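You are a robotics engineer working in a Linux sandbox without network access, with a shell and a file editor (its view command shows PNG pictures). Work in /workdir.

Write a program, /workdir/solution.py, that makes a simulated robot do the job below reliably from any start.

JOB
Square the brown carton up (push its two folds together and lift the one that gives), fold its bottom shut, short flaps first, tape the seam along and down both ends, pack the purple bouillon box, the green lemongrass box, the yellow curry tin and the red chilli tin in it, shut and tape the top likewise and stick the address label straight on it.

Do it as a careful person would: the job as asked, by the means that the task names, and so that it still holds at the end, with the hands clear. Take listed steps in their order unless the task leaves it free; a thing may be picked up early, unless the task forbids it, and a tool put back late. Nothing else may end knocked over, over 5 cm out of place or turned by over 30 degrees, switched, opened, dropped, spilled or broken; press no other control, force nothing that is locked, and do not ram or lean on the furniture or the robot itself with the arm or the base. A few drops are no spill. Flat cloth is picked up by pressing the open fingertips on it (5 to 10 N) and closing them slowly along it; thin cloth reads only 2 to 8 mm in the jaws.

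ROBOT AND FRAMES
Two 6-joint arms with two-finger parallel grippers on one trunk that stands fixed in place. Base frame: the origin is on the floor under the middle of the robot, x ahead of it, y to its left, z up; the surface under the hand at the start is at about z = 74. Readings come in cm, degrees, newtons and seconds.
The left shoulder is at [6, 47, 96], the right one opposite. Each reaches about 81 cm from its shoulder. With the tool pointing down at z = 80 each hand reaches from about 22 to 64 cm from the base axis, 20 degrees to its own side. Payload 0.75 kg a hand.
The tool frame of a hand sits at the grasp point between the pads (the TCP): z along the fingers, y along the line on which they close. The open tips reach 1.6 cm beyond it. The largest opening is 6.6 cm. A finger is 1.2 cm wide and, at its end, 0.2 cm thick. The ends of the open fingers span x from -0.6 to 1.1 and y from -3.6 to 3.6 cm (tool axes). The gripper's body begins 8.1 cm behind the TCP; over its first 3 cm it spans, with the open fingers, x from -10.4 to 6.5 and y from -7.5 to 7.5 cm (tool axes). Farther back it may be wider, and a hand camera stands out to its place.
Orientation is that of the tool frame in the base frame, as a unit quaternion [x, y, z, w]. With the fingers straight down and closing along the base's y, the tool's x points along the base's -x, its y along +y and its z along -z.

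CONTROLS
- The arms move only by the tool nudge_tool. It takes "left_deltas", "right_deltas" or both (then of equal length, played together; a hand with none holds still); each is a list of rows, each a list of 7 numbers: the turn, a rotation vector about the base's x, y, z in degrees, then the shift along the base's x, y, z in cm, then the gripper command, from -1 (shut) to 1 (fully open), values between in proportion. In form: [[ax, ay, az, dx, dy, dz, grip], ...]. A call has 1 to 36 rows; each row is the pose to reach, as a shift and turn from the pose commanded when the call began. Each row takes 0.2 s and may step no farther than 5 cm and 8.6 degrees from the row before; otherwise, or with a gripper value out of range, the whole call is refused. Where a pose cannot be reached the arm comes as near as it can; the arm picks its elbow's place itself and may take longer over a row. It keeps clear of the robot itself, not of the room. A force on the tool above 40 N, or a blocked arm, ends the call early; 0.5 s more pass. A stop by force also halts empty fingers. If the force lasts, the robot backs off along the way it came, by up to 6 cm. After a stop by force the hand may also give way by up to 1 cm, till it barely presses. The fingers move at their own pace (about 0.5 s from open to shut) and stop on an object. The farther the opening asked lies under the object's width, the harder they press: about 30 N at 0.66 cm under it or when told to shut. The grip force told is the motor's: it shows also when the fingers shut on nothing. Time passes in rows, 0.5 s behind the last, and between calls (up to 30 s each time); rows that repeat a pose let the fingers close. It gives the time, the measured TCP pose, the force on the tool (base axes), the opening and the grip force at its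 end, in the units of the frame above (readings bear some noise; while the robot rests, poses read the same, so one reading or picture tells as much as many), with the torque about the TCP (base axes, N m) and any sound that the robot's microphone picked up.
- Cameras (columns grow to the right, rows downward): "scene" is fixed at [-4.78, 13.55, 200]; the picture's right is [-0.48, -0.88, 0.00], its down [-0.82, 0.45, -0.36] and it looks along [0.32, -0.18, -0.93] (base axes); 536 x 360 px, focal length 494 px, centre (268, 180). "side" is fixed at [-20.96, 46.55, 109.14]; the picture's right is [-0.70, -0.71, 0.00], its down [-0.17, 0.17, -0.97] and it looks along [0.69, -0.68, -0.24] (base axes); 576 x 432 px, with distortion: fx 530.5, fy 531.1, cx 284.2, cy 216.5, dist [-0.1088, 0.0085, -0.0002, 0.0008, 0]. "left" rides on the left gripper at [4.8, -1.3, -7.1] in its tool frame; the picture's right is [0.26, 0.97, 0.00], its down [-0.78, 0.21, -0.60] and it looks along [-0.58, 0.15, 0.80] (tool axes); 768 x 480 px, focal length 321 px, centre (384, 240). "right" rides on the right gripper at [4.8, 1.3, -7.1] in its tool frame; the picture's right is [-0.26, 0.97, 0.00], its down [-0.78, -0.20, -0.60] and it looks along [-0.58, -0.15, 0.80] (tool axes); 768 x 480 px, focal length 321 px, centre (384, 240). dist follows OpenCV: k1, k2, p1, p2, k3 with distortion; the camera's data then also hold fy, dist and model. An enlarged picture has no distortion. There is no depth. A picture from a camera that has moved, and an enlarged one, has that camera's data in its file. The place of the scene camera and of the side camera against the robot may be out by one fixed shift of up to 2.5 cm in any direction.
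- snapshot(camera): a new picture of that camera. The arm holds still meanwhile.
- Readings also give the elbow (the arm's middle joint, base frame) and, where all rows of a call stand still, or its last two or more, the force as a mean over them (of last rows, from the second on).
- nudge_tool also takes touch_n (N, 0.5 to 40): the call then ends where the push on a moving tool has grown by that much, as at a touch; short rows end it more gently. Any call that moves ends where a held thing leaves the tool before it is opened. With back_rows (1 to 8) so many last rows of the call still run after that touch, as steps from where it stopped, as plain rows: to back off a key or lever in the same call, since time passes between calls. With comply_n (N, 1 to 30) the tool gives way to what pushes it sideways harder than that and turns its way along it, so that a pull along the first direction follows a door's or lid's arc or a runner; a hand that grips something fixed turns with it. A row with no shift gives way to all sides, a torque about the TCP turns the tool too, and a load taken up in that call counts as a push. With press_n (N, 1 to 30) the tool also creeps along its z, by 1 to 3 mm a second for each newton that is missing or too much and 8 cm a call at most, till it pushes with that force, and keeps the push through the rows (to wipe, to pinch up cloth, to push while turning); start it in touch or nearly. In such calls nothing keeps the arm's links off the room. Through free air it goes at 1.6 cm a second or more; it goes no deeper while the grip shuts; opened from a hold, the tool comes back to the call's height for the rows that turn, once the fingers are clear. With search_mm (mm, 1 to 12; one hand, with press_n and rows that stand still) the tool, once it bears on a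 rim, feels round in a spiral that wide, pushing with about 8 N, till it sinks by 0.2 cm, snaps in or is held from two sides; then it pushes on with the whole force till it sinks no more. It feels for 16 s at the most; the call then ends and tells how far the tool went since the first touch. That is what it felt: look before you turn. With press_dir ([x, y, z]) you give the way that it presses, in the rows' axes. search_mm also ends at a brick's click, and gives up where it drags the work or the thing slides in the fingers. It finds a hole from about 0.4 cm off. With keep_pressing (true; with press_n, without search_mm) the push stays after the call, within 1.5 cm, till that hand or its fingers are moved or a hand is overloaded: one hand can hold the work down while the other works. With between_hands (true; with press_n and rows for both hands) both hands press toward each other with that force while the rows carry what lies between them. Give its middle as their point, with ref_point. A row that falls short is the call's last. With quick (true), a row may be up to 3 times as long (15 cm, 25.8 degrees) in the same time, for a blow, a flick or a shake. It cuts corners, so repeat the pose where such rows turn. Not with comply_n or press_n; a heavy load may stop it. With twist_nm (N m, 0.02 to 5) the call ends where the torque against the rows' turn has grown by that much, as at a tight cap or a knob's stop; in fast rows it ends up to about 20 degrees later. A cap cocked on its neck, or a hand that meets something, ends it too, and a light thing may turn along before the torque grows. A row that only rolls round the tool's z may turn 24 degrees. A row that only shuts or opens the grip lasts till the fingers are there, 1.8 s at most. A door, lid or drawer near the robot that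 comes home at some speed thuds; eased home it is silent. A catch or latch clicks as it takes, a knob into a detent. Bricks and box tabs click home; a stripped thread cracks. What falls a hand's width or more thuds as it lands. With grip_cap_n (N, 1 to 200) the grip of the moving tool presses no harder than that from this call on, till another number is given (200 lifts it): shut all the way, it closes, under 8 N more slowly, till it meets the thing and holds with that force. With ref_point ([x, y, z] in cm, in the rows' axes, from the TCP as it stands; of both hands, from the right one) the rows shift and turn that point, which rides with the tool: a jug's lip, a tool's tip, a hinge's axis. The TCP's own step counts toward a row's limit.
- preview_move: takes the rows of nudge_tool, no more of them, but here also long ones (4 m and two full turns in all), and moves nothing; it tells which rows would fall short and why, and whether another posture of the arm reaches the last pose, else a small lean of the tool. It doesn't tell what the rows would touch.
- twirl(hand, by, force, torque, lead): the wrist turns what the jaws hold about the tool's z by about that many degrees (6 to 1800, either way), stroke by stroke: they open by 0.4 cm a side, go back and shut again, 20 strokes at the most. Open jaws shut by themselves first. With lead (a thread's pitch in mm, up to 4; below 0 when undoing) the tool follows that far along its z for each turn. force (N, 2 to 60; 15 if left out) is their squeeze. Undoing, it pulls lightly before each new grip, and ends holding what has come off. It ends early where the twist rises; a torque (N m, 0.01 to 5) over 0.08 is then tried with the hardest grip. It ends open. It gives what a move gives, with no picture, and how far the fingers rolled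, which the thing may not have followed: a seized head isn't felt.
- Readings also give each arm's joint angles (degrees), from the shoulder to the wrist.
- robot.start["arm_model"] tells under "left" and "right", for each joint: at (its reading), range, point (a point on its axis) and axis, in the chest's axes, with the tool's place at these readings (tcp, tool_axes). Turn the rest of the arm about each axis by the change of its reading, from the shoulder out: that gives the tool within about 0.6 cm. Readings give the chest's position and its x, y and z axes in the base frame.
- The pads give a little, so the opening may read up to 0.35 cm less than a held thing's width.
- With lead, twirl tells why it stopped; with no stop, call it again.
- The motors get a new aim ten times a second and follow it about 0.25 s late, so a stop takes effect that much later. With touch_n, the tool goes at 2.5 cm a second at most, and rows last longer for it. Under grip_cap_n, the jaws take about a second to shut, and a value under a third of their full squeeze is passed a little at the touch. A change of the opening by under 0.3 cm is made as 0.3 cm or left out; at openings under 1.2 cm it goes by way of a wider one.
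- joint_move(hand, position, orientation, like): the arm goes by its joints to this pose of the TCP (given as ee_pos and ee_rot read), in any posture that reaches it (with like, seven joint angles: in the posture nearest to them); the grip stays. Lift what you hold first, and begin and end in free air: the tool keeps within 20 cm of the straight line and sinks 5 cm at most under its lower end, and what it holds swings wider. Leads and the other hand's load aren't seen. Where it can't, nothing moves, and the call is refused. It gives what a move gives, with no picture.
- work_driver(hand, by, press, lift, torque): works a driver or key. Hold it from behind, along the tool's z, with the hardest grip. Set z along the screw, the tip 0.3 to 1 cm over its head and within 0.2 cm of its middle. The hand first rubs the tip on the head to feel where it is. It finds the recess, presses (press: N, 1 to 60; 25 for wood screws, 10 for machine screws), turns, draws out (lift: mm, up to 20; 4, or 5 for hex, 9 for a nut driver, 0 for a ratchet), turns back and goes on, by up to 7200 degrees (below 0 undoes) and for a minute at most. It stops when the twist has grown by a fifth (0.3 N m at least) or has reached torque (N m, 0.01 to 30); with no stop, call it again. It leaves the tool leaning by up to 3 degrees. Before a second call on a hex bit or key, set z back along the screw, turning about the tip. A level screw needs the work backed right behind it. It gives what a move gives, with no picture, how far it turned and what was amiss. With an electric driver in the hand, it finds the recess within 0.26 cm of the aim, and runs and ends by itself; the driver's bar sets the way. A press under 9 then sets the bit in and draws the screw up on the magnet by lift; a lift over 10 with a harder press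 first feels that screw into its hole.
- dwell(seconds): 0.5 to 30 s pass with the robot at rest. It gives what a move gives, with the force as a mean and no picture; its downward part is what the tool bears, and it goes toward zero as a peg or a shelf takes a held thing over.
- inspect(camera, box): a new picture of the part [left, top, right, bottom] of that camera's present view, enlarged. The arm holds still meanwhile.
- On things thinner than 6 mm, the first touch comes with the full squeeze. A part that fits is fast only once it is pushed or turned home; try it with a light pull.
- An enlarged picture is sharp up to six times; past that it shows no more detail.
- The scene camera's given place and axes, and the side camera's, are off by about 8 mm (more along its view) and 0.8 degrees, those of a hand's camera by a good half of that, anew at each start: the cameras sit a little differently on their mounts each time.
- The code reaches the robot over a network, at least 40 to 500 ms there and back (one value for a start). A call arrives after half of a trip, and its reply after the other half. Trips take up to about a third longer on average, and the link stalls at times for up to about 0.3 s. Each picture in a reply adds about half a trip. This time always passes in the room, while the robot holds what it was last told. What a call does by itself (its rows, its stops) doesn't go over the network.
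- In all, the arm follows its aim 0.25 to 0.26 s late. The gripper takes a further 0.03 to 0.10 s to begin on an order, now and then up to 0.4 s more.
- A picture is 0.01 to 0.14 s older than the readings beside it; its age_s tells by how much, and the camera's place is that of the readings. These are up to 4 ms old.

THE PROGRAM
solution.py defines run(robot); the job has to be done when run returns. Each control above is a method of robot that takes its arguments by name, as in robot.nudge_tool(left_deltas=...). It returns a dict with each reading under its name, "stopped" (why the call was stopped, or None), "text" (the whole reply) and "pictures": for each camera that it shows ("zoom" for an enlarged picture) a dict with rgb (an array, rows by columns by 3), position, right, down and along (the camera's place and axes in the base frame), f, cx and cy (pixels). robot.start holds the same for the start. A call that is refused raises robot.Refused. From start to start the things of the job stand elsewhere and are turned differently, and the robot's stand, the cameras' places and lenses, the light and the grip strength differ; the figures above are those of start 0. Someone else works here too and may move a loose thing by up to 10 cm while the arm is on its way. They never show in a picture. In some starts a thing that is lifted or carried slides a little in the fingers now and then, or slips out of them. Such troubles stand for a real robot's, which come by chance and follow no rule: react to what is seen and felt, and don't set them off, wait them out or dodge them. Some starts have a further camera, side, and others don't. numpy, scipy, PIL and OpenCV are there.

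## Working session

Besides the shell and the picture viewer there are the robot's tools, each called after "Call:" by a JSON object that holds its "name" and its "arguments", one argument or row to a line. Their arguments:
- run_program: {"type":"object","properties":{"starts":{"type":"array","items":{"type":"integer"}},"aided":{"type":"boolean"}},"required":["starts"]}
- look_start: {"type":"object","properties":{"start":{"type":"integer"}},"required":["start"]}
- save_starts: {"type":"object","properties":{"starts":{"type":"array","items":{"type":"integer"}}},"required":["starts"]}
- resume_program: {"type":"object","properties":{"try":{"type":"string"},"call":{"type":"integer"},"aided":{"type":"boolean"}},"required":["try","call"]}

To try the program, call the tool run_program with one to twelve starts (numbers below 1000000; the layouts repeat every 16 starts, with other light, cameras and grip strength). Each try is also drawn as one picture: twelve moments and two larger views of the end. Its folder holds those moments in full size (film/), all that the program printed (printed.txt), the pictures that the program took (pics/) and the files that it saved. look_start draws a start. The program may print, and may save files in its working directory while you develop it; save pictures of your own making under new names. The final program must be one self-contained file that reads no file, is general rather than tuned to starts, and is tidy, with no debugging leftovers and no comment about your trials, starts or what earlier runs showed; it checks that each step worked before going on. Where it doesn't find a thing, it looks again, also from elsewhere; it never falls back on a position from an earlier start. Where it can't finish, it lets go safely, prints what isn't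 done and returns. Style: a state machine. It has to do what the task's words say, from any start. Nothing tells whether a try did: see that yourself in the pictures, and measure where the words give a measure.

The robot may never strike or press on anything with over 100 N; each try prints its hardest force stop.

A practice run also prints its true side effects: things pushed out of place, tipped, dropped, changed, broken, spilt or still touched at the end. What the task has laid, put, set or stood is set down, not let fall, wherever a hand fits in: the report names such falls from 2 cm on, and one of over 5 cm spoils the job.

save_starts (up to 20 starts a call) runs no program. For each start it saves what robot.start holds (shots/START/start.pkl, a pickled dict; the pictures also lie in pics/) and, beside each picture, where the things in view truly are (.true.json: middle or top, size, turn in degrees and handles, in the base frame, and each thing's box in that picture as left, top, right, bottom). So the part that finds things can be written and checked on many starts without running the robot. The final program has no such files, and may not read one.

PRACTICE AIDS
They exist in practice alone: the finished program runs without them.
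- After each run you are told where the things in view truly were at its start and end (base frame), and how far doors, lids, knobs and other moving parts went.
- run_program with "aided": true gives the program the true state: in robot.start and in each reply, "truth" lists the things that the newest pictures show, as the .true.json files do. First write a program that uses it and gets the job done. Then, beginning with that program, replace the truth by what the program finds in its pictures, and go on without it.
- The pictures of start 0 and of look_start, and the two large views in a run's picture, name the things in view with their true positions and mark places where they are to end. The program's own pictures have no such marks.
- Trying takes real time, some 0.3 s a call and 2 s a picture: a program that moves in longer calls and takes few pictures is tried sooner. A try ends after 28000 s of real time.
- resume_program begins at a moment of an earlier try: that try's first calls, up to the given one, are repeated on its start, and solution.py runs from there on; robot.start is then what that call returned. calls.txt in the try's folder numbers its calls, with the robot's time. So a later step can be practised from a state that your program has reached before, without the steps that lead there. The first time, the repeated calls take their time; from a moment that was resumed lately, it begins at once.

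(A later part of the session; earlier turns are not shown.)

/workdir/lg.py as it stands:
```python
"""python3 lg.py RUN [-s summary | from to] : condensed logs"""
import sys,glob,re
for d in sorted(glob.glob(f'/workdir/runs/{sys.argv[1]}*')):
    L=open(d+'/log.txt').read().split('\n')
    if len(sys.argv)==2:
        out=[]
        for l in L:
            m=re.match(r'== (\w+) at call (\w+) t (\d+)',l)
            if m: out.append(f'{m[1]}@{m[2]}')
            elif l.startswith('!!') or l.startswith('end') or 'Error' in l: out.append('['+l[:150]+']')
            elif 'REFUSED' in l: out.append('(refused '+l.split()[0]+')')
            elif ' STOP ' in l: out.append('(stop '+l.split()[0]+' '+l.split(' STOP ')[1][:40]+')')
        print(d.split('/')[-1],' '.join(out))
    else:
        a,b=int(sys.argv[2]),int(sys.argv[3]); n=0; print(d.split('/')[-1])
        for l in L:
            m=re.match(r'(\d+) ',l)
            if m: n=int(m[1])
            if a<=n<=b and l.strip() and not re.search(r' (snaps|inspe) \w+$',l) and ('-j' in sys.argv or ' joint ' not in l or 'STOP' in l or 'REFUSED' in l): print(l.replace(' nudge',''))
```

```bash
cd /workdir && cat src/p2_arms.py
```

```text
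# ---------------------------------------------------------------------- arms

LIMITS = np.array([[-175, 175], [-104, 70], [24, 178], [-175, 175], [-105, 126], [-175, 175]], float)
UPPER_ARM, FOREARM, HAND = np.hypot(6, 30), 30.0, 20.0
ELBOW_KINK = np.degrees(np.arctan2(6, 30))
TOOL_AXES = np.column_stack([-Z, Y, X])
PARKED = V(-40, -25, 120, 0, 50, 0)
FURNITURE = [block(np.eye(4), (-50, 150), (-150, 150), (0, TABLE)),
             block(np.eye(4), (-30, 19), (-150, 150), (0, 85)),
             block(np.eye(4), (19, 150), (-150, -56), (0, 83)),
             block(np.eye(4), (19, 150), (36, 150), (0, 83))]


def hand_points(sign, width):
    """Points on the fingers, their rail, the wrist, the camera and its counterpart (tool frame)."""
    fingers = [(sx * (0.55 + 0.33 * d if d < 7 else 2.0), sy * (width / 2 + y), TIP - d)
               for d in (0, 1.5, 3, 4.5, 6.4, 8.5) for sx in (1, -1) for sy in (1, -1)
               for y in (0.07 * max(0, d - 1.5), min(2.6, 0.2 + 0.37 * d))]
    return np.vstack([fingers, grid((-3, 2.7), (-7.5, 7.5), (-11, -8.1), (3, 8, 2)), grid((-3.5, 2), (-2.5, 2.5), (-22, -11), (2, 2, 5)),
                      grid((4.3, 6.5), (-1.3 * sign - 1.2, -1.3 * sign + 1.2), (-9.5, -7)),
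                      grid((-11.5, -5), (-2.3, 2.3), (-14, -9), (4, 3, 2))])


class Arm:
    """One arm. All of its poses and joint angles are true ones: the readings plus the calibrated offsets."""

    def __init__(self, hands, side):
        self.hands, self.side, self.sign = hands, side, 1 if side == 'left' else -1
        self.shoulder = V(6, 47 * self.sign, 96)
        self.base = [block(pose(p=self.shoulder), (-11, 11), (-11, 11), (-30, 14), 11)]
        self.offset = np.zeros(6)
        self.shapes = [hand_points(self.sign, w) for w in range(8)]
        self.held = np.zeros((0, 3))
        self.jaws = OPEN
        # Per big joint: the way it last ran, its sag and dead band, and the doubt about those two.
        self.way = np.zeros(3)
        self.slack = np.array([[0, 0.12], [-0.5, 0.65], [-0.2, 0.38]])
        self.doubt = np.array([np.diag(d) for d in ((0.05, 0.005), (0.2, 0.05), (0.2, 0.03))])

    def read(self, reply):
        self.reading = np.delete(V(*reply[self.side + '_joint angles']), 2)
        self.read_pose = pose(Rotation.from_quat(reply[self.side + '_ee_rot']).as_matrix(), reply[self.side + '_ee_pos'])
        self.force = V(*reply[self.side + '_wrist_force'])
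        self.moment = V(*reply[self.side + '_moment']) * 100
        self.width = reply[self.side + '_grip_width']

    def resume(self):
        """Take the present pose as the commanded one, as the robot does after a stop."""
        self.command, self.goal, self.way = self.read_pose, self.pose, np.zeros(3)

    @property
    def q(self):
        return self.reading + self.offset

    @property
    def pose(self):
        return self.correction(self.reading, self.offset) @ self.read_pose

    @property
    def tip(self):
        return at(self.pose, (0, 0, TIP))

    @property
    def lag(self):
        return self.goal[:3, 3] - self.pose[:3, 3]

    def correction(self, reading, offset):
        return self.forward(reading + offset) @ inv(self.forward(reading))

    def chain(self, q):
        """Tool pose, elbow and wrist."""
        R = turn(Z, -self.sign * q[0]) @ turn(Y, q[1])
        elbow = self.shoulder + R @ V(6, 0, 30)
        R = R @ turn(Y, q[2] - 90)
        wrist = elbow + R[:, 0] * FOREARM
        R = R @ turn(X, -self.sign * q[3]) @ turn(Y, q[4]) @ turn(X, -self.sign * q[5])
        return pose(R @ TOOL_AXES, wrist + R[:, 0] * HAND), elbow, wrist

    def forward(self, q):
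        return self.chain(q)[0]

    def postures(self, T):
        """Both wrist postures for a pose; out of reach the elbow lies beyond its limit."""
        w = T[:3, 3] - HAND * T[:3, 2] - self.shoulder
        d = np.clip(norm(w), 5, UPPER_ARM + FOREARM - 0.02)
        corner = lambda a, b, c: np.degrees(np.arccos((a * a + b * b - c * c) / (2 * a * b)))
        q1 = bearing((w[2], np.hypot(w[0], w[1]))) - corner(UPPER_ARM, d, FOREARM) - ELBOW_KINK
        q2 = 180 - corner(UPPER_ARM, FOREARM, d) + ELBOW_KINK
        R = (turn(Z, bearing(w)) @ turn(Y, q1 + q2 - 90)).T @ T[:3, :3] @ TOOL_AXES.T
        bend = np.degrees(np.arccos(np.clip(R[0, 0], -1, 1)))
        return [V(-self.sign * bearing(w), q1, q2, -self.sign * bearing((-f * R[2, 0], f * R[1, 0])), f * bend,
                  -self.sign * bearing((f * R[0, 2], f * R[0, 1]))) for f in (1, -1)]

    def margin(self, q):
        """Degrees to the nearest joint limit or to the straight wrist."""
        q = q - self.offset
        return min((q - LIMITS[:, 0]).min(), (LIMITS[:, 1] - q).min(), abs(q[4]) - 6)

    def track(self, poses, q):
        """The joint angles that carry on from q through the poses."""
        out = []
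        for T in poses:
            q = q + min((wrap(p - q) for p in self.postures(T)), key=lambda d: np.abs(d).sum())
            out.append(q)
        return out

    def plan(self, path):
        """The margin and the first joint angles of the best posture for a path."""
        poses = dense(path)
        ways = [(min(map(self.margin, self.track(poses, q))), q) for q in self.postures(path[0])]
        return max(ways, key=lambda w: min(w[0], 10) - np.abs(w[1] - self.q).sum() / 200)

    def choose(self, options, path_of):
        """Of several options the one whose path is followed best."""
        def worth(option):
            path = path_of(option)
            margin, q = self.plan(path)
            room = distance(FURNITURE[1:], np.vstack([at(T, self.shapes[-1]) for T in path])).min()
            return min(margin, 12) + 4 * min(room - 1, 0) - np.abs(q - self.q).sum() / 100
        return max(options, key=worth)

    def look_pose(self, eye, target, up):
        """The tool pose that sets the camera at eye, looking at target."""
        R = aim(target - eye, up) @ aim(V(-0.58, 0.15 * self.sign, 0.8), X).T
        return pose(R, eye - R @ V(4.8, -1.3 * self.sign, -7.1))

    def body(self, q, width=None):
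        """Points on the arm and on what it holds, and their radii."""
        T, elbow, wrist = self.chain(q)
        t = np.linspace(0, 1, 8)[:, None]
        links = np.vstack([wrist + t * (elbow - wrist), wrist + t[:3] * (T[:3, 3] - wrist), elbow + t[:5] * (self.shoulder - elbow)])
        hand = np.vstack([self.shapes[int(np.clip(round(self.width if width is None else width), 0, 7))], self.held])
        return np.vstack([at(T, hand), links]), np.r_[np.zeros(len(hand)), np.full(len(links), 3.5)]

    def lead(self, path):
        """Commands that carry the joints through their dead band onto the wanted poses."""
        track, out = self.track([self.goal] + path, self.q), []
        for before, q in zip(track, track[1:]):
            self.way = np.clip(self.way + (q - before)[:3] / 0.08, -1, 1)
            T = self.forward(q - self.offset + np.r_[self.slack[:, 0] + self.slack[:, 1] * self.way, 0, 0, 0])
            last = out[-1] if out else self.command
            out.append(blend(last, T, 1 / max(1, *gap(last, T) / (4.9, 8.4))))
        return out

    def learn(self, before):
        """Update sag and dead band from where a free move came to rest."""
        now = self.postures(self.read_pose)[0]
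        miss = self.postures(self.command)[0] - now
        for j in range(3):
            h = V(1, self.way[j])
            error = miss[j] - h @ self.slack[j]
            if abs(h[1]) == 1 and (self.reading[j] - before[j]) * h[1] > 0.3 and abs(error) < 1.2:
                P = self.doubt[j] + np.diag([0.02, 0.0005])
                gain = P @ h / (h @ P @ h + 0.04)
                self.slack[j] += gain * error
                self.doubt[j] = P - np.outer(gain, h @ P)

    def play(self, path, jaws, **how):
        self.hands.play({self: path}, {self: jaws}, **how)

    def move(self, path, jaws=None, **how):
        self.hands.move({self: path}, {} if jaws is None else {self: jaws}, **how)

    def shift(self, d, **how):
        self.move(shifted(self.goal, d), **how)

    def grip(self, jaws, hold=1, **how):
        self.move(self.goal, jaws, hold=hold, loaded=True, **how)

    def settle(self, T, times=2):
        """Correct the goal until the hand truly stands at T."""
        for _ in range(times):
            error = T[:3, 3] - self.pose[:3, 3]
            if norm(error) > 0.12:
                self.shift(0.8 * error, loaded=True)

    def feel(self, d, most, step=0.35):
        """Step along d until the hand stays behind; gives its pose at the touch."""
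        behind = np.clip(self.lag @ d, -0.2, 0.2)
        for _ in range(int(most / step) + 1):
            last = self.pose[:3, 3]
            self.shift(d * step, loaded=True)
            if (self.pose[:3, 3] - last) @ d < step / 2 and (self.lag @ d - behind > 0.45 or -self.force @ d > 11):
                return self.pose
        raise Trouble('felt nothing where a surface should be')

    def swing(self, q, splits=2):
        """Go to a posture by the joints."""
        T, like = self.forward(q - self.offset), np.insert(q - self.offset, 2, 0)
        try:
            reply = self.hands.call('joint_move', hand=self.side, position=T[:3, 3].tolist(), like=like.tolist(),
                                    orientation=Rotation.from_matrix(T[:3, :3]).as_quat().tolist())
        except self.hands.robot.Refused:
            if not splits:
                raise Trouble('the arm found no way') from None
            for x in ((self.q + q) / 2, q):
                self.swing(x, splits - 1)
            return
        self.resume()
        self.doubt[:, 0, 0] += (0.02, 0.4, 0.2)
        if reply['stopped']:
            raise Trouble(reply['stopped'])
        self.command = T

    def travel(self, q):
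        for x in self.hands.route(self, q):
            self.swing(x)

    def goto(self, path):
        """Go to the first pose of a path, clear of everything, in a posture that can follow the rest."""
        margin, q = self.plan(path)
        if margin < 0:
            raise Trouble(f'out of the {self.side} arm\'s reach')
        self.travel(q)


class Hands:
    """Both arms, and the obstacles that they keep clear of."""

    def __init__(self, robot):
        self.robot, self.obstacles, self.rng = robot, {}, np.random.default_rng(1)
        self.arms = self.left, self.right = Arm(self, 'left'), Arm(self, 'right')
        for arm in self.arms:
            arm.read(robot.start)
            arm.resume()

    def call(self, name, **args):
        reply = getattr(self.robot, name)(**args)
        for arm in self.arms:
            if arm.side + '_ee_pos' in reply:
                arm.read(reply)
        return reply

    def play(self, paths, jaws=None, loaded=False, carrying=False, **options):
        """One row per pose. loaded: the hands bear on something. carrying: losing a held thing is trouble."""
        n = max(map(len, paths.values()))
        padded = lambda rows: (list(rows) + [rows[-1]] * n)[:n]
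        paths = {arm: padded(path) for arm, path in paths.items()}
        jaws = {arm: padded(np.atleast_1d((jaws or {}).get(arm, arm.jaws))) for arm in paths}
        first, restarts, heard = 0, 0, ''
        while first < n:
            last, rows, before = min(n, first + 36), {}, {arm: arm.reading for arm in paths}
            for arm, path in paths.items():
                C, led = arm.command, arm.lead(path[first:last])
                rows[arm.side + '_deltas'] = [
                    np.r_[rotvec(T[:3, :3] @ C[:3, :3].T), T[:3, 3] - C[:3, 3], np.clip(2 * w / OPEN - 1, -1, 1)].tolist()
                    for T, w in zip(led, jaws[arm][first:last])]
                arm.command, arm.goal, arm.jaws = led[-1], path[last - 1], jaws[arm][last - 1]
            reply = self.call('nudge_tool', **rows, **options)
            stopped, heard = reply['stopped'], heard + str(reply.get('heard'))
            for arm in paths:
                if stopped or 'short' in reply['text']:
                    arm.resume()
                elif not loaded:
                    arm.learn(before[arm])
            if stopped:
                if carrying or 'held thing' not in stopped:
                    raise Trouble(stopped)
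                restarts += 1
                if restarts > 2:
                    break
                last = min(range(first, last), key=lambda i: sum(gap(paths[arm][i], arm.pose) @ (1, 0.25) for arm in paths))
            first = last
        self.heard = heard

    def move(self, goals, jaws=None, cm=3.0, deg=6.5, hold=1, **how):
        """Straight through each hand's waypoints, all hands in step."""
        goals = {arm: [arm.goal] + (g if isinstance(g, list) else [g]) for arm, g in goals.items()}
        for arm in jaws or {}:
            goals.setdefault(arm, [arm.goal, arm.goal])
        paths = {arm: [] for arm in goals}
        for i in range(max(map(len, goals.values())) - 1):
            legs = {arm: (g[min(i, len(g) - 1)], g[min(i + 1, len(g) - 1)]) for arm, g in goals.items()}
            n = max(steps_between(A, B, cm, deg) for A, B in legs.values())
            for arm, (A, B) in legs.items():
                paths[arm] += [blend(A, B, (k + 1) / n) for k in range(n)]
        self.play({arm: path + path[-1:] * hold for arm, path in paths.items()}, jaws, **how)

    def blocks(self, skip=()):
        return [b for name, blocks in self.obstacles.items() if name not in skip for b in blocks]

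    def room(self, arm, q, blocks=None, width=None):
        """Clearance of a posture from the furniture, the arm's own base and the blocks (by default all things)."""
        points, radii = arm.body(q, width)
        things = FURNITURE + (self.blocks() if blocks is None else blocks)
        return min((distance(things, points) - radii).min(), distance(arm.base, points[radii == 0]).min())

    def allows(self, arm, path, blocks=None, width=None, room=0.35):
        """Whether an arm can follow a path and has room at its waypoints."""
        if max(norm(T[:3, 3] - HAND * T[:3, 2] - arm.shoulder) for T in path) > UPPER_ARM + FOREARM - 1:
            return False
        margin, q = arm.plan(path)
        return margin > 4 and all(self.room(arm, x, blocks, width) > room for x in arm.track(path, q))

    def route(self, arm, b, want=3.0):
        """Joint waypoints to the posture b that keep clear of everything, the other arm included."""
        other = self.left if arm is self.right else self.right
        peer, peer_radii = (x[::2] for x in other.body(other.q))
        a, rng = arm.q, self.rng

        def room(q):
            points, radii = arm.body(q)
            apart = np.linalg.norm(points[::2, None] - peer, axis=2) - radii[::2, None] - peer_radii
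            return min(self.room(arm, q), apart.min() - 2)

        def clear(p, q, room_p, room_q):
            A, B = arm.forward(p)[:3, 3], arm.forward(q)[:3, 3]
            n = int(np.abs((q - p) * (1, 1, 1, 0.4, 0.5, 0.3)).max() / 3) + 2
            for t in sorted(np.arange(1, n) / n, key=lambda t: abs(t - 0.5)):
                x = p + (q - p) * t
                P = arm.forward(x)[:3, 3]
                if P[2] < min(A[2], B[2]) - 4 or norm(P - A - (B - A) * t) > 16:
                    return False
                if room(x) < min(want, room_p - 0.3 + 8 * t, room_q - 0.3 + 8 * (1 - t)):
                    return False
            return True

        ends = room(a), room(b)
        if clear(a, b, *ends):
            return [b]
        trees = [[a]], [[b]]
        for tree, q, end in zip(trees, (a, b), ends):
            T = arm.forward(q)
            for z in (8, 16) if end < want + 2 else ():
                x = arm.track([shifted(T, (Z + unit(arm.shoulder - T[:3, 3]) / 4) * z)], q)[0]
                if arm.margin(x) > 4 and x[2] > 45 and room(x) > want and clear(q, x, end, 9):
                    tree.append([q, x])
        for k in range(1200):
            x = a + (b - a) * rng.uniform() + rng.normal(0, (14, 12, 14, 20, 20, 20)) * (0.5 + k % 400 / 150) - (8, 12, 0, 0, 0, 0)
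            if arm.margin(x) < 4 or x[2] < 55 or room(x) < want + 0.5:
                continue
            links = []
            for tree, end in zip(trees, ends):
                near = sorted(tree[1:], key=lambda way: np.abs(way[-1] - x).sum())[:3]
                links.append(next((way for way in tree[:1] + near if clear(way[-1], x, end if len(way) == 1 else 9, 9)), None))
            if all(links):
                return links[0][1:] + [x] + links[1][::-1]
            for tree, way in zip(trees, links):
                if way:
                    tree.append(way + [x])
        raise Trouble(f'no free way for the {arm.side} arm')
```

```bash
cd /workdir && cat src/p5_bench.py; cat src/p4_things.py
```

```text
# ----------------------------------------------------------------- the bench

class Bench:
    """What is known of the table: finds the things and moves the goods about."""

    def __init__(self, robot):
        self.hands = Hands(robot)
        self.eyes = Eyes(self.hands)
        self.left, self.right = self.hands.arms
        self.goods, self.flat, self.gun, self.label = new_things()
        self.packed, self.failed, self.box = [], [], None
        self.edge, self.border, self.work = None, None, None
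        self.put_back = None

    @property
    def loose(self):
        return [good for good in self.goods if good not in self.packed]

    def note(self, thing):
        self.hands.obstacles[thing.name] = thing.blocks()

    def park(self, *arms):
        for arm in arms:
            if np.abs(arm.reading - PARKED).max() > 5:
                arm.travel(PARKED + arm.offset)

    def peek(self, arm, target, sides):
        """A hand camera's picture of a point, from one of the offsets in sides."""
        poses = [arm.look_pose(target + side, target, heading(a) + Z / 5) for side in sides for a in range(0, 360, 30)]
        poses = [T for T in poses if self.hands.allows(arm, [T], room=3)]
        if not poses:
            raise Trouble('no place to look from')
        arm.goto([arm.choose(poses, lambda T: [T])])
        return self.eyes.hand(arm)

    def views(self, region, arms):
        """Pictures of a region: from the scene camera, again with the free arms out of its way, then from their cameras."""
        yield self.eyes.scene()
        self.park(*arms)
        yield self.eyes.scene()
        x0, x1, y0, y1 = region
        for y in np.interp((0.5, 0.2, 0.8), (0, 1), (y0, y1)):
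            target = V((x0 + x1) / 2, y, TABLE)
            arm = min(arms, key=lambda arm: norm(arm.shoulder - target))
            yield self.peek(arm, target, [unit((arm.shoulder - target) * (1, 1, 0)) * d + Z * 38 for d in (10, 18, 26)])
            self.park(arm)

    def confirm(self, thing, view, place):
        """Measure a thing that a picture suggests at a place."""
        if place is None:
            return False
        close = view if view.arm else self.eyes.scene(at(thing.posed(place), thing.solids))
        if thing.fit([close], place, 1.0):
            self.note(thing)
            return True
        return False

    def locate(self, things, arms):
        missing = list(things)
        for view in self.views(np.array([t.region for t in things]).mean(0), arms):
            missing = [t for t in missing if not self.confirm(t, view, t.seek(view))]
            if not missing:
                return
        raise Trouble('did not find the ' + ' and the '.join(t.name for t in missing))

    def sight(self, thing, arm):
        """A last look with the hand that is about to take a thing."""
        expected, views = thing.place, [self.eyes.hand(arm)]
        if not (thing.fit(views, expected, 0.6, 10) or thing.fit(views + [self.eyes.scene(thing.points)], expected, 0.6, 10)):
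            raise Trouble(f'the {thing.name} is not where it was')
        self.note(thing)

    def see_box(self, *arms, needed=True):
        """Fit the carton to the scene camera's picture and to those of the given hands; gives the pictures."""
        views = [self.eyes.scene(self.box.points)] + [self.eyes.hand(arm) for arm in arms]
        found = self.box.fit(views, 0.68 if needed else 0.58)
        if needed and not (found or self.box.fit([self.eyes.scene()] + views, 0.55, wide=True)):
            raise Trouble('the carton does not look as it should')
        self.note(self.box)
        return views

    # Moving the goods

    def grasps(self, good, arm, place, kinds, blocks=None):
        """The grasps (tool poses in the thing's frame) by which an arm can take a good at a place, but none that has failed twice."""
        for kind in kinds:
            for side in good.sides(20):
                K = good.grasp(side, *kind)
                T = on_table(*place) @ K
                if sum(a is arm and (gap(T, F) < (1.5, 30)).all() for a, F in self.failed) < 2 and self.can_hold(good, arm, T, blocks):
                    yield K

    def can_hold(self, good, arm, T, blocks=None):
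        return self.hands.allows(arm, [shifted(T, Z * 6), T], blocks or self.hands.blocks([good.name]), good.width + 1.7)

    def packing_grasps(self, good, place, blocks=None):
        return self.grasps(good, self.right, place, [(30, 0), (18, 0)] if good.round else [(8, 0.7), (0, 2), (14, 0)], blocks)

    def moving_grasps(self, good, arm, place, blocks=None):
        kinds = [(15, 0), (30, 0), (-15, 0), (-28, 0)] if good.round else [(0, 0), (15, 0), (0, 2), (28, 1), (-15, 0), (0, 0, 14), (0, 0, -14)]
        return self.grasps(good, arm, place, kinds, blocks)

    def packable(self, good, place, blocks=None):
        return next(self.packing_grasps(good, place, blocks), None) is not None

    def later_blocks(self):
        """What will stand on the table, apart from the goods, while the carton is packed."""
        box = Box(self.work + Y, 90, True)
        box.flaps[[FRONT, BACK]] = -28
        return box.blocks() + self.gun.blocks() + self.label.blocks()

    def gettable(self, good, place):
        blocks = self.later_blocks()
        return self.packable(good, place, blocks) or next(self.moving_grasps(good, self.left, place, blocks), None) is not None

    def free_places(self, good, keep_clear):
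        """Places on the table with room for a good, the nearest first."""
        blocks, places = self.hands.blocks([good.name]), []
        for x in np.arange(self.edge + 2.5, 60, 1.5):
            for y in np.arange(-30, 22, 1.5):
                for yaw in [0] if good.round else range(0, 180, 15):
                    hull = at(on_table(x, y, yaw), good.hull[good.hull[:, 2] == 0] + Z)
                    if hull[:, 0].min() > self.edge - 0.5 and hull[:, 0].max() < 62 and hull[:, 1].max() < self.border:
                        room = min(distance(blocks, hull).min(), distance(keep_clear, hull).min() + 1.2)
                        if room > 1.5:
                            places.append((norm(good.place[:2] - (x, y)) - 2.5 * min(room, 4), x, y, yaw))
        return [V(*place[1:]) for place in sorted(places)]

    def plan_move(self, good, keep_clear, suits):
        """Arm, grasp and goal for moving a good to a place that suits, or None."""
        grasps = [(arm, K) for arm in self.hands.arms for K in self.moving_grasps(good, arm, good.place)]
        places = self.free_places(good, keep_clear) if grasps else []
        for spare, place in [(spare, place) for spare in (0.7, 0.2) for place in places]:
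            if all(suits(place + spare * d) for d in (Y, X, -Y, -X, 0)):
                for arm, K in grasps:
                    for yaw in sorted(good.sides(40), key=lambda yaw: abs(wrap(place[2] + yaw - good.place[2]))):
                        if self.can_hold(good, arm, on_table(*place + (0, 0, yaw)) @ K):
                            return arm, K, place + (0, 0, yaw)
        return None

    def take(self, good, arm, K):
        other = self.left if arm is self.right else self.right
        self.park(other)
        arm.grip(min(OPEN, good.width + 1.7), hold=0)
        arm.goto([shifted(good.pose @ K, Z * 6), good.pose @ K])
        arm.move(shifted(good.pose @ K, Z * 4.5))
        self.sight(good, arm)
        T = good.pose @ K
        arm.move(shifted(T, Z * 4))
        arm.settle(shifted(T, Z * 4))
        self.failed.append((arm, T))
        for z in (1.3, 0):
            lag = arm.lag[2]
            arm.shift(Z * (T[2, 3] + z - arm.pose[2, 3]), cm=1.0, loaded=True)
            if arm.lag[2] < min(lag, 0) - 0.75 and arm.pose[2, 3] - T[2, 3] > 1:
                raise Trouble(f'the hand has met something over the {good.name}')
        arm.grip(0, hold=3, grip_cap_n=22 if good.round else 12)
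        if abs(arm.width - good.width) > 0.8:
            raise Trouble(f'missed the {good.name}')
        self.failed.clear()
        K = inv(good.pose) @ arm.pose
        arm.held, origin = at(inv(K), good.hull), good.place
        self.put_back = lambda: self.set_down(good, arm, K, origin)
        del self.hands.obstacles[good.name]
        arm.shift(Z * 6, cm=2, carrying=True)

    def check_grip(self, good, arm):
        if abs(arm.width - good.width) > 0.8:
            self.put_back = None
            raise Trouble(f'lost the {good.name}')

    def release(self, good, arm):
        self.put_back, arm.held = None, np.zeros((0, 3))
        arm.grip(min(OPEN, good.width + 0.8), grip_cap_n=200)

    def set_down(self, good, arm, K, place):
        self.check_grip(good, arm)
        T = on_table(*place) @ K
        arm.goto([shifted(T, Z * 6), T])
        self.check_grip(good, arm)
        arm.move([shifted(T, Z * 1.5), shifted(T, Z * 0.7), T], cm=1.5, loaded=True, carrying=True)
        self.release(good, arm)
        good.place = place
        self.note(good)
        arm.shift(Z * 7, loaded=True)

    def move_good(self, good, arm, K, place):
        self.take(good, arm, K)
        self.set_down(good, arm, K, place)
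        self.park(arm)

    def move_aside(self, good, keep_clear):
        """Take a good out of the way, to a place from which it can be packed later."""
        later = self.later_blocks() + self.hands.blocks([good.name, 'carton'])
        plan = good is self.loose[0] and self.plan_move(good, keep_clear, lambda place: self.packable(good, place, later))
        plan = plan or self.plan_move(good, keep_clear, lambda place: self.gettable(good, place))
        if plan:
            self.move_good(good, *plan)
        return bool(plan)

    def bring_in_reach(self, good):
        """Move a good to where the right hand can take it, after moving one that blocks this."""
        keep_clear, suits = self.box.blocks(), lambda place: self.packable(good, place)
        plan = self.plan_move(good, keep_clear, suits)
        if plan:
            return self.move_good(good, *plan)
        for other in self.loose[1:]:
            del self.hands.obstacles[other.name]
            plan = self.plan_move(good, keep_clear, suits)
            self.note(other)
            wanted = plan and [block(on_table(*place), (-7.5, 7.5), (-6, 6), (0, 5)) for place in (plan[2], good.place)]
            if plan and self.move_aside(other, keep_clear + wanted):
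                return None
        raise Trouble(f'no way to get at the {good.name}')


# -------------------------------------------------------------------- things

BOARD, FLAP = 0.35, 7.55
FRONT, RIGHT, BACK, LEFT = range(4)
HALVES = 11, 7.5, 11, 7.5
CUBE = grid((0, 1), (0, 1), (0, 1))
ROLLER, HANDLE = V(14.15, -5.05, 0), V(-4.8, -1.8, 0)
GUN_LEVEL = 2.9


def carton_solids(square, upper, lower):
    """Walls and flaps in the front wall's frame: x along it, y from the upper flaps to the lower ones, z inward.
    square is the angle between the walls; a flap's angle is 0 when open and 90 when shut."""
    across, corner, out = V(cosd(square), 0, sind(square)), V(-11, 0, BOARD / 2), []
    for k, (d, length) in enumerate(((X, 22), (across, 15), (-X, 22), (-across, 15))):
        outward, half = V(d[2], 0, -d[0]), (5.1, 4.72)[k % 2]
        out.append(corner - Y * half + CUBE @ np.array([d * length, Y * 2 * half, outward * BOARD]))
        for end, a in ((-Y, upper[k]), (Y, lower[k])):
            along, face = end * cosd(a) - outward * sind(a), outward * cosd(a) + end * sind(a)
            hinge = corner + end * half + (outward - face) * BOARD / 2 + d * BOARD
            out.append(hinge + CUBE @ np.array([d * (length - 2 * BOARD), along * FLAP, face * BOARD]))
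        corner = corner + d * length
    return np.array(out)


def alike(*solids):
    """The solids with equally many corners."""
    return np.array([np.resize(S, (max(map(len, solids)), 3)) for S in solids])


FLAT_CARTON = carton_solids(2, [0] * 4, [0] * 4) + Z * BOARD / 2
GUN_RED = alike(drum(3.7, 0.9, 3.7, (2.4, 2.6)), grid((-15.3, -2.4), (-2.85, -0.75), (-1.5, 1.5)))
GUN_TAPE = alike(drum(3.7, 0.9, 5.42, (-2.4, 2.4)), drum(*ROLLER[:2], 1.25, (-2.4, 2.4)))


class Thing:
    """Something rigid that lies on the table. place is its x, y and yaw, once it has been seen.
    extents are the blocks that it takes up; region and yaws tell where it is sought."""

    def __init__(self, name, colour, solids, extents, region, yaws, around=None):
        self.name, self.colour, self.solids, self.extents = name, colour, solids, extents
        self.region, self.yaws, self.around, self.place, self.level = region, yaws, around, None, 0.0

    def posed(self, place):
        return shifted(on_table(*place), Z * self.level)

    @property
    def pose(self):
        return self.posed(self.place)

    @property
    def points(self):
        return at(self.pose, self.solids).reshape(-1, 3)

    def blocks(self, place=None):
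        return [block(self.posed(self.place if place is None else place), *extent) for extent in self.extents]

    def fit(self, views, place, spread=0.8, reach=12):
        """Refine a place; tells whether the thing is there."""
        spread = spread, spread, 5 * spread if len(self.yaws) > 1 else 1e-3
        fit = Fit(views, self.colour, lambda x: at(self.posed(x), self.solids), place, spread, reach)
        found = fit.share > 0.55 and fit.count > 14 and np.trace(fit.cov[:2, :2]) < 0.06
        if found:
            self.place = fit.x
        return found

    def seek(self, view, region=None):
        """The likeliest place in a picture, or None."""
        top = TABLE + self.level + self.solids[0][:, 2].max() - 0.3
        score, *place = search(view, self.colour, self.solids, top, region or self.region, self.yaws, self.around)
        return V(*place) if score > 0.3 else None


class Good(Thing):
    """One of the things to pack; row is its side of the carton."""

    def __init__(self, name, colour, size, row):
        length, self.width, self.height = size
        self.row, self.round, r = row, length == self.width, self.width / 2
        extent = (-length / 2, length / 2), (-r, r), (0, self.height)
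        if self.round:
            solids = alike(drum(0, 0, r - 0.3, (self.height - 0.05, self.height)), drum(0, 0, r - 0.12, (0, self.height - 0.9)))
            self.hull = drum(0, 0, r, extent[2])
        else:
            solids, self.hull = alike(grid(*extent)), grid(*extent, 4)
        super().__init__(name, colour, solids, [extent + (r * self.round,)], (18, 68, -34, 36), [0] if self.round else range(0, 180, 6))

    def grasp(self, side, lean, off=0.0, roll=0.0):
        """Tool pose in the thing's frame; the hand leans toward the given side, where its camera is, and rolls across it."""
        return pose(turn(Z, side)) @ tip_pose(turn(X, roll) @ aim(tilt(-X, lean), X), V(off, roll / 70, self.height - 2.5 + abs(roll) / 25))

    def sides(self, step):
        return range(0, 360, step if self.round else 180)


def new_things():
    """The goods in the order of packing, the flat carton, the tape gun and the label on its feeder."""
    goods = [Good('purple bouillon box', 'purple', (9.8, 5.0, 3.2), 1), Good('green lemongrass box', 'green', (11.0, 4.4, 3.4), -1),
             Good('yellow curry tin', 'yellow', (5.2, 5.2, 3.8), 1), Good('red chilli tin', 'red', (4.6, 4.6, 3.6), -1)]
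    flat = Thing('carton', 'card', FLAT_CARTON, [((-11.4, 26.4), (-12.7, 12.7), (0, 1.4))], (22, 62, -36, 10), range(-150, -28, 4))
    gun = Thing('tape gun', 'red', GUN_RED + Z * GUN_LEVEL,
                [((-15.4, -2), (-3, -0.6), (0, 4.6)), ((-1.8, 9.2), (-4.6, 6.4), (0, 6), 5.5), ((-3, 15.4), (-6.3, -1), (0, 5.5))],
                (26, 72, -68, -20), range(-80, 81, 4))
    paper, feeder = ((-5.7, 5.7), (-3.8, 3.8), (7.48, 7.52)), ((-3.4, 8.5), (-6, 6), (0, 7.5))
    overhang = (-6, 0), (-4.1, 4.1), (5.4, 7.8)
    label = Thing('address label', 'paper', alike(grid(*paper)), [overhang, feeder], (42, 70, -4, 32), range(-50, 51, 4), [grid(*feeder)])
    return goods, flat, gun, label


class Box:
    """The erected carton, which stands on its open flaps or, once upright, on its taped bottom.
    state holds its x, y and yaw, the angle between its walls and the angles of its upper and lower flaps.
    known names the upper flaps whose angle is certain: the short ones while untouched, and all once they are shut.
    Its frame lies on the table under its middle, with x along the seam to the right and y to the back."""

    def __init__(self, place, square, upright):
        self.name, self.upright, self.level = 'carton', upright, 5.25 if upright else 12.6
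        self.state = np.r_[place, square, [0] * 4, [90 * upright] * 4].astype(float)
        self.top, self.known = self.level + 5.1 + BOARD, {LEFT, RIGHT}

    @property
    def pose(self):
        return on_table(*self.state[:3])

    @property
    def flaps(self):
        return self.state[4:8]

    def solids(self, state):
        T = on_table(*state[:3]) @ pose(np.column_stack([X, -Z, Y]), Z * self.level - 7.5 * heading(state[3]) - Y * BOARD / 2)
        return at(T, carton_solids(state[3], state[4:8], state[8:]))

    @property
    def points(self):
        return self.solids(self.state).reshape(-1, 3)

    def blocks(self):
        """The space within the walls, up to the highest flap, and the upper flaps."""
        x = 11 + BOARD + 7.5 * abs(cosd(self.state[3]))
        return [block(self.pose, (-x, x), (-7.5 - BOARD, 7.5 + BOARD), (0, self.points[:, 2].max() - TABLE))] + [
            block(self.hinge(k) @ pose(turn(X, -self.flaps[k])), (-half, half), (-BOARD, 3 * (self.flaps[k] < 10)), (0, FLAP))
            for k, half in enumerate(HALVES)]

    def room_inside(self, points):
        """Clearance from the inner faces of the upper flaps and, with a margin as the hand could land on their rim, of the walls."""
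        walls = [block(self.hinge(k), (-half, half), (-9, 0), (-10, 0)) for k, half in enumerate(HALVES)]
        flaps = [block(self.hinge(k) @ pose(turn(X, -self.flaps[k])), (-half, half), (-9, 0), (0, FLAP)) for k, half in enumerate(HALVES)]
        return min(distance(walls, points).min() - 0.6, distance(flaps, points).min())

    def hinge(self, k):
        """Frame in the middle of an upper flap's crease: y inward, z up."""
        across = heading(self.state[3])
        middle, inward = ((-7.5 * across, Y), (11 * X, np.cross(Z, across)), (7.5 * across, -Y), (-11 * X, np.cross(across, Z)))[k]
        return self.pose @ pose(np.column_stack([np.cross(inward, Z), inward, Z]), middle + Z * (self.level + (5.1, 4.72)[k % 2]))

    def short_flap_angle(self, k, views):
        """The angle at which a short flap's free edge lies on the sharpest change from card to something else."""
        def contrast(view, card, a):
            edge = at(self.hinge(k), [on_flap(a, FLAP, -BOARD / 2, x) for x in range(-6, 7)])
            uv = view.pixel(edge)
            d = unit(uv[-1] - uv[0])[::-1] * (1, -1) * 0.55 * view.f / view.local(edge)[:, 2:]
            d *= np.sign(d[6] @ (view.pixel(self.hinge(k)[:3, 3]) - uv[6]))
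            free = ((uv > 20) & (uv < view.size - 20)).all(1) & (sample(view.dark, uv + d) + sample(view.dark, uv - d) < 1.2)
            if free.sum() < 4:
                return 0.05
            uv, d = uv[free], d[free]
            on_card = np.minimum(sample(card, uv + d), sample(card, uv + 2 * d)) > 0.4
            steps = [np.median((sample(x, uv + d) - sample(x, uv - d)) * on_card) for x in (np.log(view.light), view.chroma)]
            return np.abs(steps).sum() * on_card.mean() ** 2
        cards = [view.tint('card') * (view.chroma < 0.8) for view in views]
        return max(range(-10, 108, 3), key=lambda a: sum(np.sqrt(contrast(*x, a)) for x in zip(views, cards)) * (1.1 if a > 82 else 1))

    def fit(self, views, least, wide=False):
        """Refine the state by the carton's silhouette, of which at least that share must be found; wide looks far around."""
        state = self.state.copy()
        vary = lambda i, values: likeliest(views, 'card', self.solids, [state + np.eye(12)[i] * (x - state[i]) for x in values])
        for span in (12, 6, 3) if wide else ():
            for i, scale in ((0, 1), (1, 1), (2, 5), (0, 1), (1, 1), (2, 5)):
                state = vary(i, state[i] + scale * np.linspace(-span, span, 13))
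        free = np.array([k not in self.known for k in range(-4, 8)])
        spread = np.r_[1, 1, 4, 2.5, [6] * 4, [0.5 if self.upright else 5] * 4]
        fit = Fit(views, 'card', self.solids, state, np.where(free, spread, 0.01), 24, 3.0)
        found = fit.share > least and fit.count > 50
        if found:
            self.state = fit.x
        return found


def on_flap(a, r, off=0.0, x=0.0):
    """In a hinge's frame: the point r from the crease and off above the outer face of a flap at the angle a."""
    return V(x, r * sind(a) - (BOARD + off) * cosd(a), r * cosd(a) + (BOARD + off) * sind(a))


def flap_pinch(a, camera, lean=0.0, r=5.3, x=0.0):
    """Tool pose round a flap, with the camera toward x (1) or -x (-1) and the hand leaning that way."""
    return tip_pose(turn(X, -a) @ aim(tilt(-camera * X, lean), camera * X), on_flap(a, r, -BOARD / 2, x))


def fingertip(p, camera, out, lean=0.0, width=OPEN):
    """Tool pose with the inner fingertip at p, the hand tilted out over the wall."""
    R = aim(tilt(Y, out) * cosd(lean) - camera * X * sind(lean), camera * X)
    return tip_pose(R, p, np.sign(R[1, 1]) * (width / 2 + 0.1))


def give(a, most):
    """How far arm and carton yield while a flap is pushed through the angle a."""
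    return Y * most * np.clip(a / 25, 0, 1) * max(0, cosd(a)) * (1 + a / 150)


def tuck(camera, first, out):
    """Rows of angle, tool pose and opening that push a short flap round and squeeze it to its wall."""
    rows = []
    for a in np.r_[np.arange(first, 90, 7.5), np.linspace(90, 161, 10)]:
        p = on_flap(a, np.interp(a, (90, 161), (5.6, 4.7)), 0.1, -1.5 * camera) + give(a, 1.0)
        t = np.interp(a, (0, 80, 161), (out, 22, 17))
        width = OPEN if a < 100 else min(OPEN, (p[1] + 0.3) / cosd(t))
        rows.append((a, fingertip(p, camera, t, np.interp(a, (50, 100), (0, 12)), width), width))
    return rows


def gun_pose(x, z, lean):
    """The hanging gun in the frame of the carton's top: its roller at x and z, its handle leaning to the left."""
    along = tilt(X, lean)
    R = np.column_stack([along, np.cross(-Y, along), -Y])
    return pose(R, V(x, 0, z) - R @ ROLLER)
```

```bash
cd /workdir && ls -t tmp/x*.py | head -3 && cat $(ls -t tmp/x*.py | head -1) && ls runs | tail -8 && cat build.py
```

```text
tmp/x7.py
tmp/x6.py
tmp/x5.py
def experiment(self):
    self.hang_gun()
    left,right=self.hands.arms
    end=11+BOARD+1.2
    self.roll((end + 2.5, -3.5, -6), cm=1.5, deg=4)
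    zs=[-4.2,-1.0]
    for k,(lean,off,cm,deg) in enumerate(((-3,2.2,4.8,8.4),)*2+((3,2.2,4.8,8.4),)*2+((-3,1.2,4.8,8.4),)*2+((-3,1.2,1.5,3),)*2+((-10,2.2,4.8,8.4),)*2+((8,2.2,4.8,8.4),)*2):
        z=zs[0]
        for push in (0.5,1.5,2.5,3.5,4.5,5.5):
            self.roll((end+off,z,lean),cm=1.5,deg=5)
            self.roll((end,z,lean,-push),borne=True,cm=cm,deg=deg)
            h=self.hands.heard; w=right.width
            self.roll((end+off,z,lean),cm=2,deg=5,borne=True)
            if 'rip' in h+self.hands.heard or 'snap' in h+self.hands.heard: zs=zs[::-1]; break
        LOG('RESULT',lean,off,cm,'push',push,h,self.hands.heard,w,z)
        if k%2: self.see_box(left,needed=False); self.see_gun([0])
    return None
105_start59
105_start60
105_start61
105_start63
106_start51
107_start51
108_start51
109_start51
"""python3 build.py [final | key=value ...]"""
import sys,glob,re
src=''.join(open(f).read() for f in sorted(glob.glob('/workdir/src/p*.py')))
if sys.argv[1:]!=['final']:
    DEV={}
    for a in sys.argv[1:]:
        k,v=a.split('=',1)
        try: DEV[k]=eval(v) if k!='fix' else v
        except (NameError,SyntaxError): DEV[k]=v
    job=src[src.index('class Job(Bench)'):]
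    states=sorted(n for n in set(re.findall(r"'(\w+)'",job)) if f'    def {n}(self):' in job)
    extra=open(f'/workdir/tmp/{DEV["x"]}.py').read()+'\nJob.experiment=experiment\n' if 'x' in DEV else ''
    if extra: states.append('experiment'); DEV['then']='experiment'
    src+='\n'+extra+f'\n\nDEV = {DEV!r}\nDEV_STATES = {states!r}\n'+open('/workdir/devhook.py').read()
    print(DEV,len(states),'states')
compile(src,'solution.py','exec'); open('/workdir/solution.py','w').write(src)
import runpy,os; os.chdir('/workdir/tmp'); runpy.run_path('/workdir/solution.py')
```

```bash
cd /workdir && cat tl.sh && ./tl.sh 106_start51 0 200 170 | head -90
```

```text
#!/bin/bash
# compact log of a run with probes
python3 lg.py $1 ${2:-0} ${3:-9999} | sed 's/truth front.*mid/mid/; s/roll:[0-9]*<//; s/] [a-z0-9 ]* gun\[/] gun[/' | awk '/^      mid/{printf " %s", $0; next}{printf "\n%s", $0}' | tr -s ' ' | cut -c1-${4:-215}; echo

106_start51
resumed /workdir/runs/105_start51/job_1197.0_hang_gun.pkl [ 0. 0. -0.]
== hang_gun at call 615 t 0 cpu 1
```

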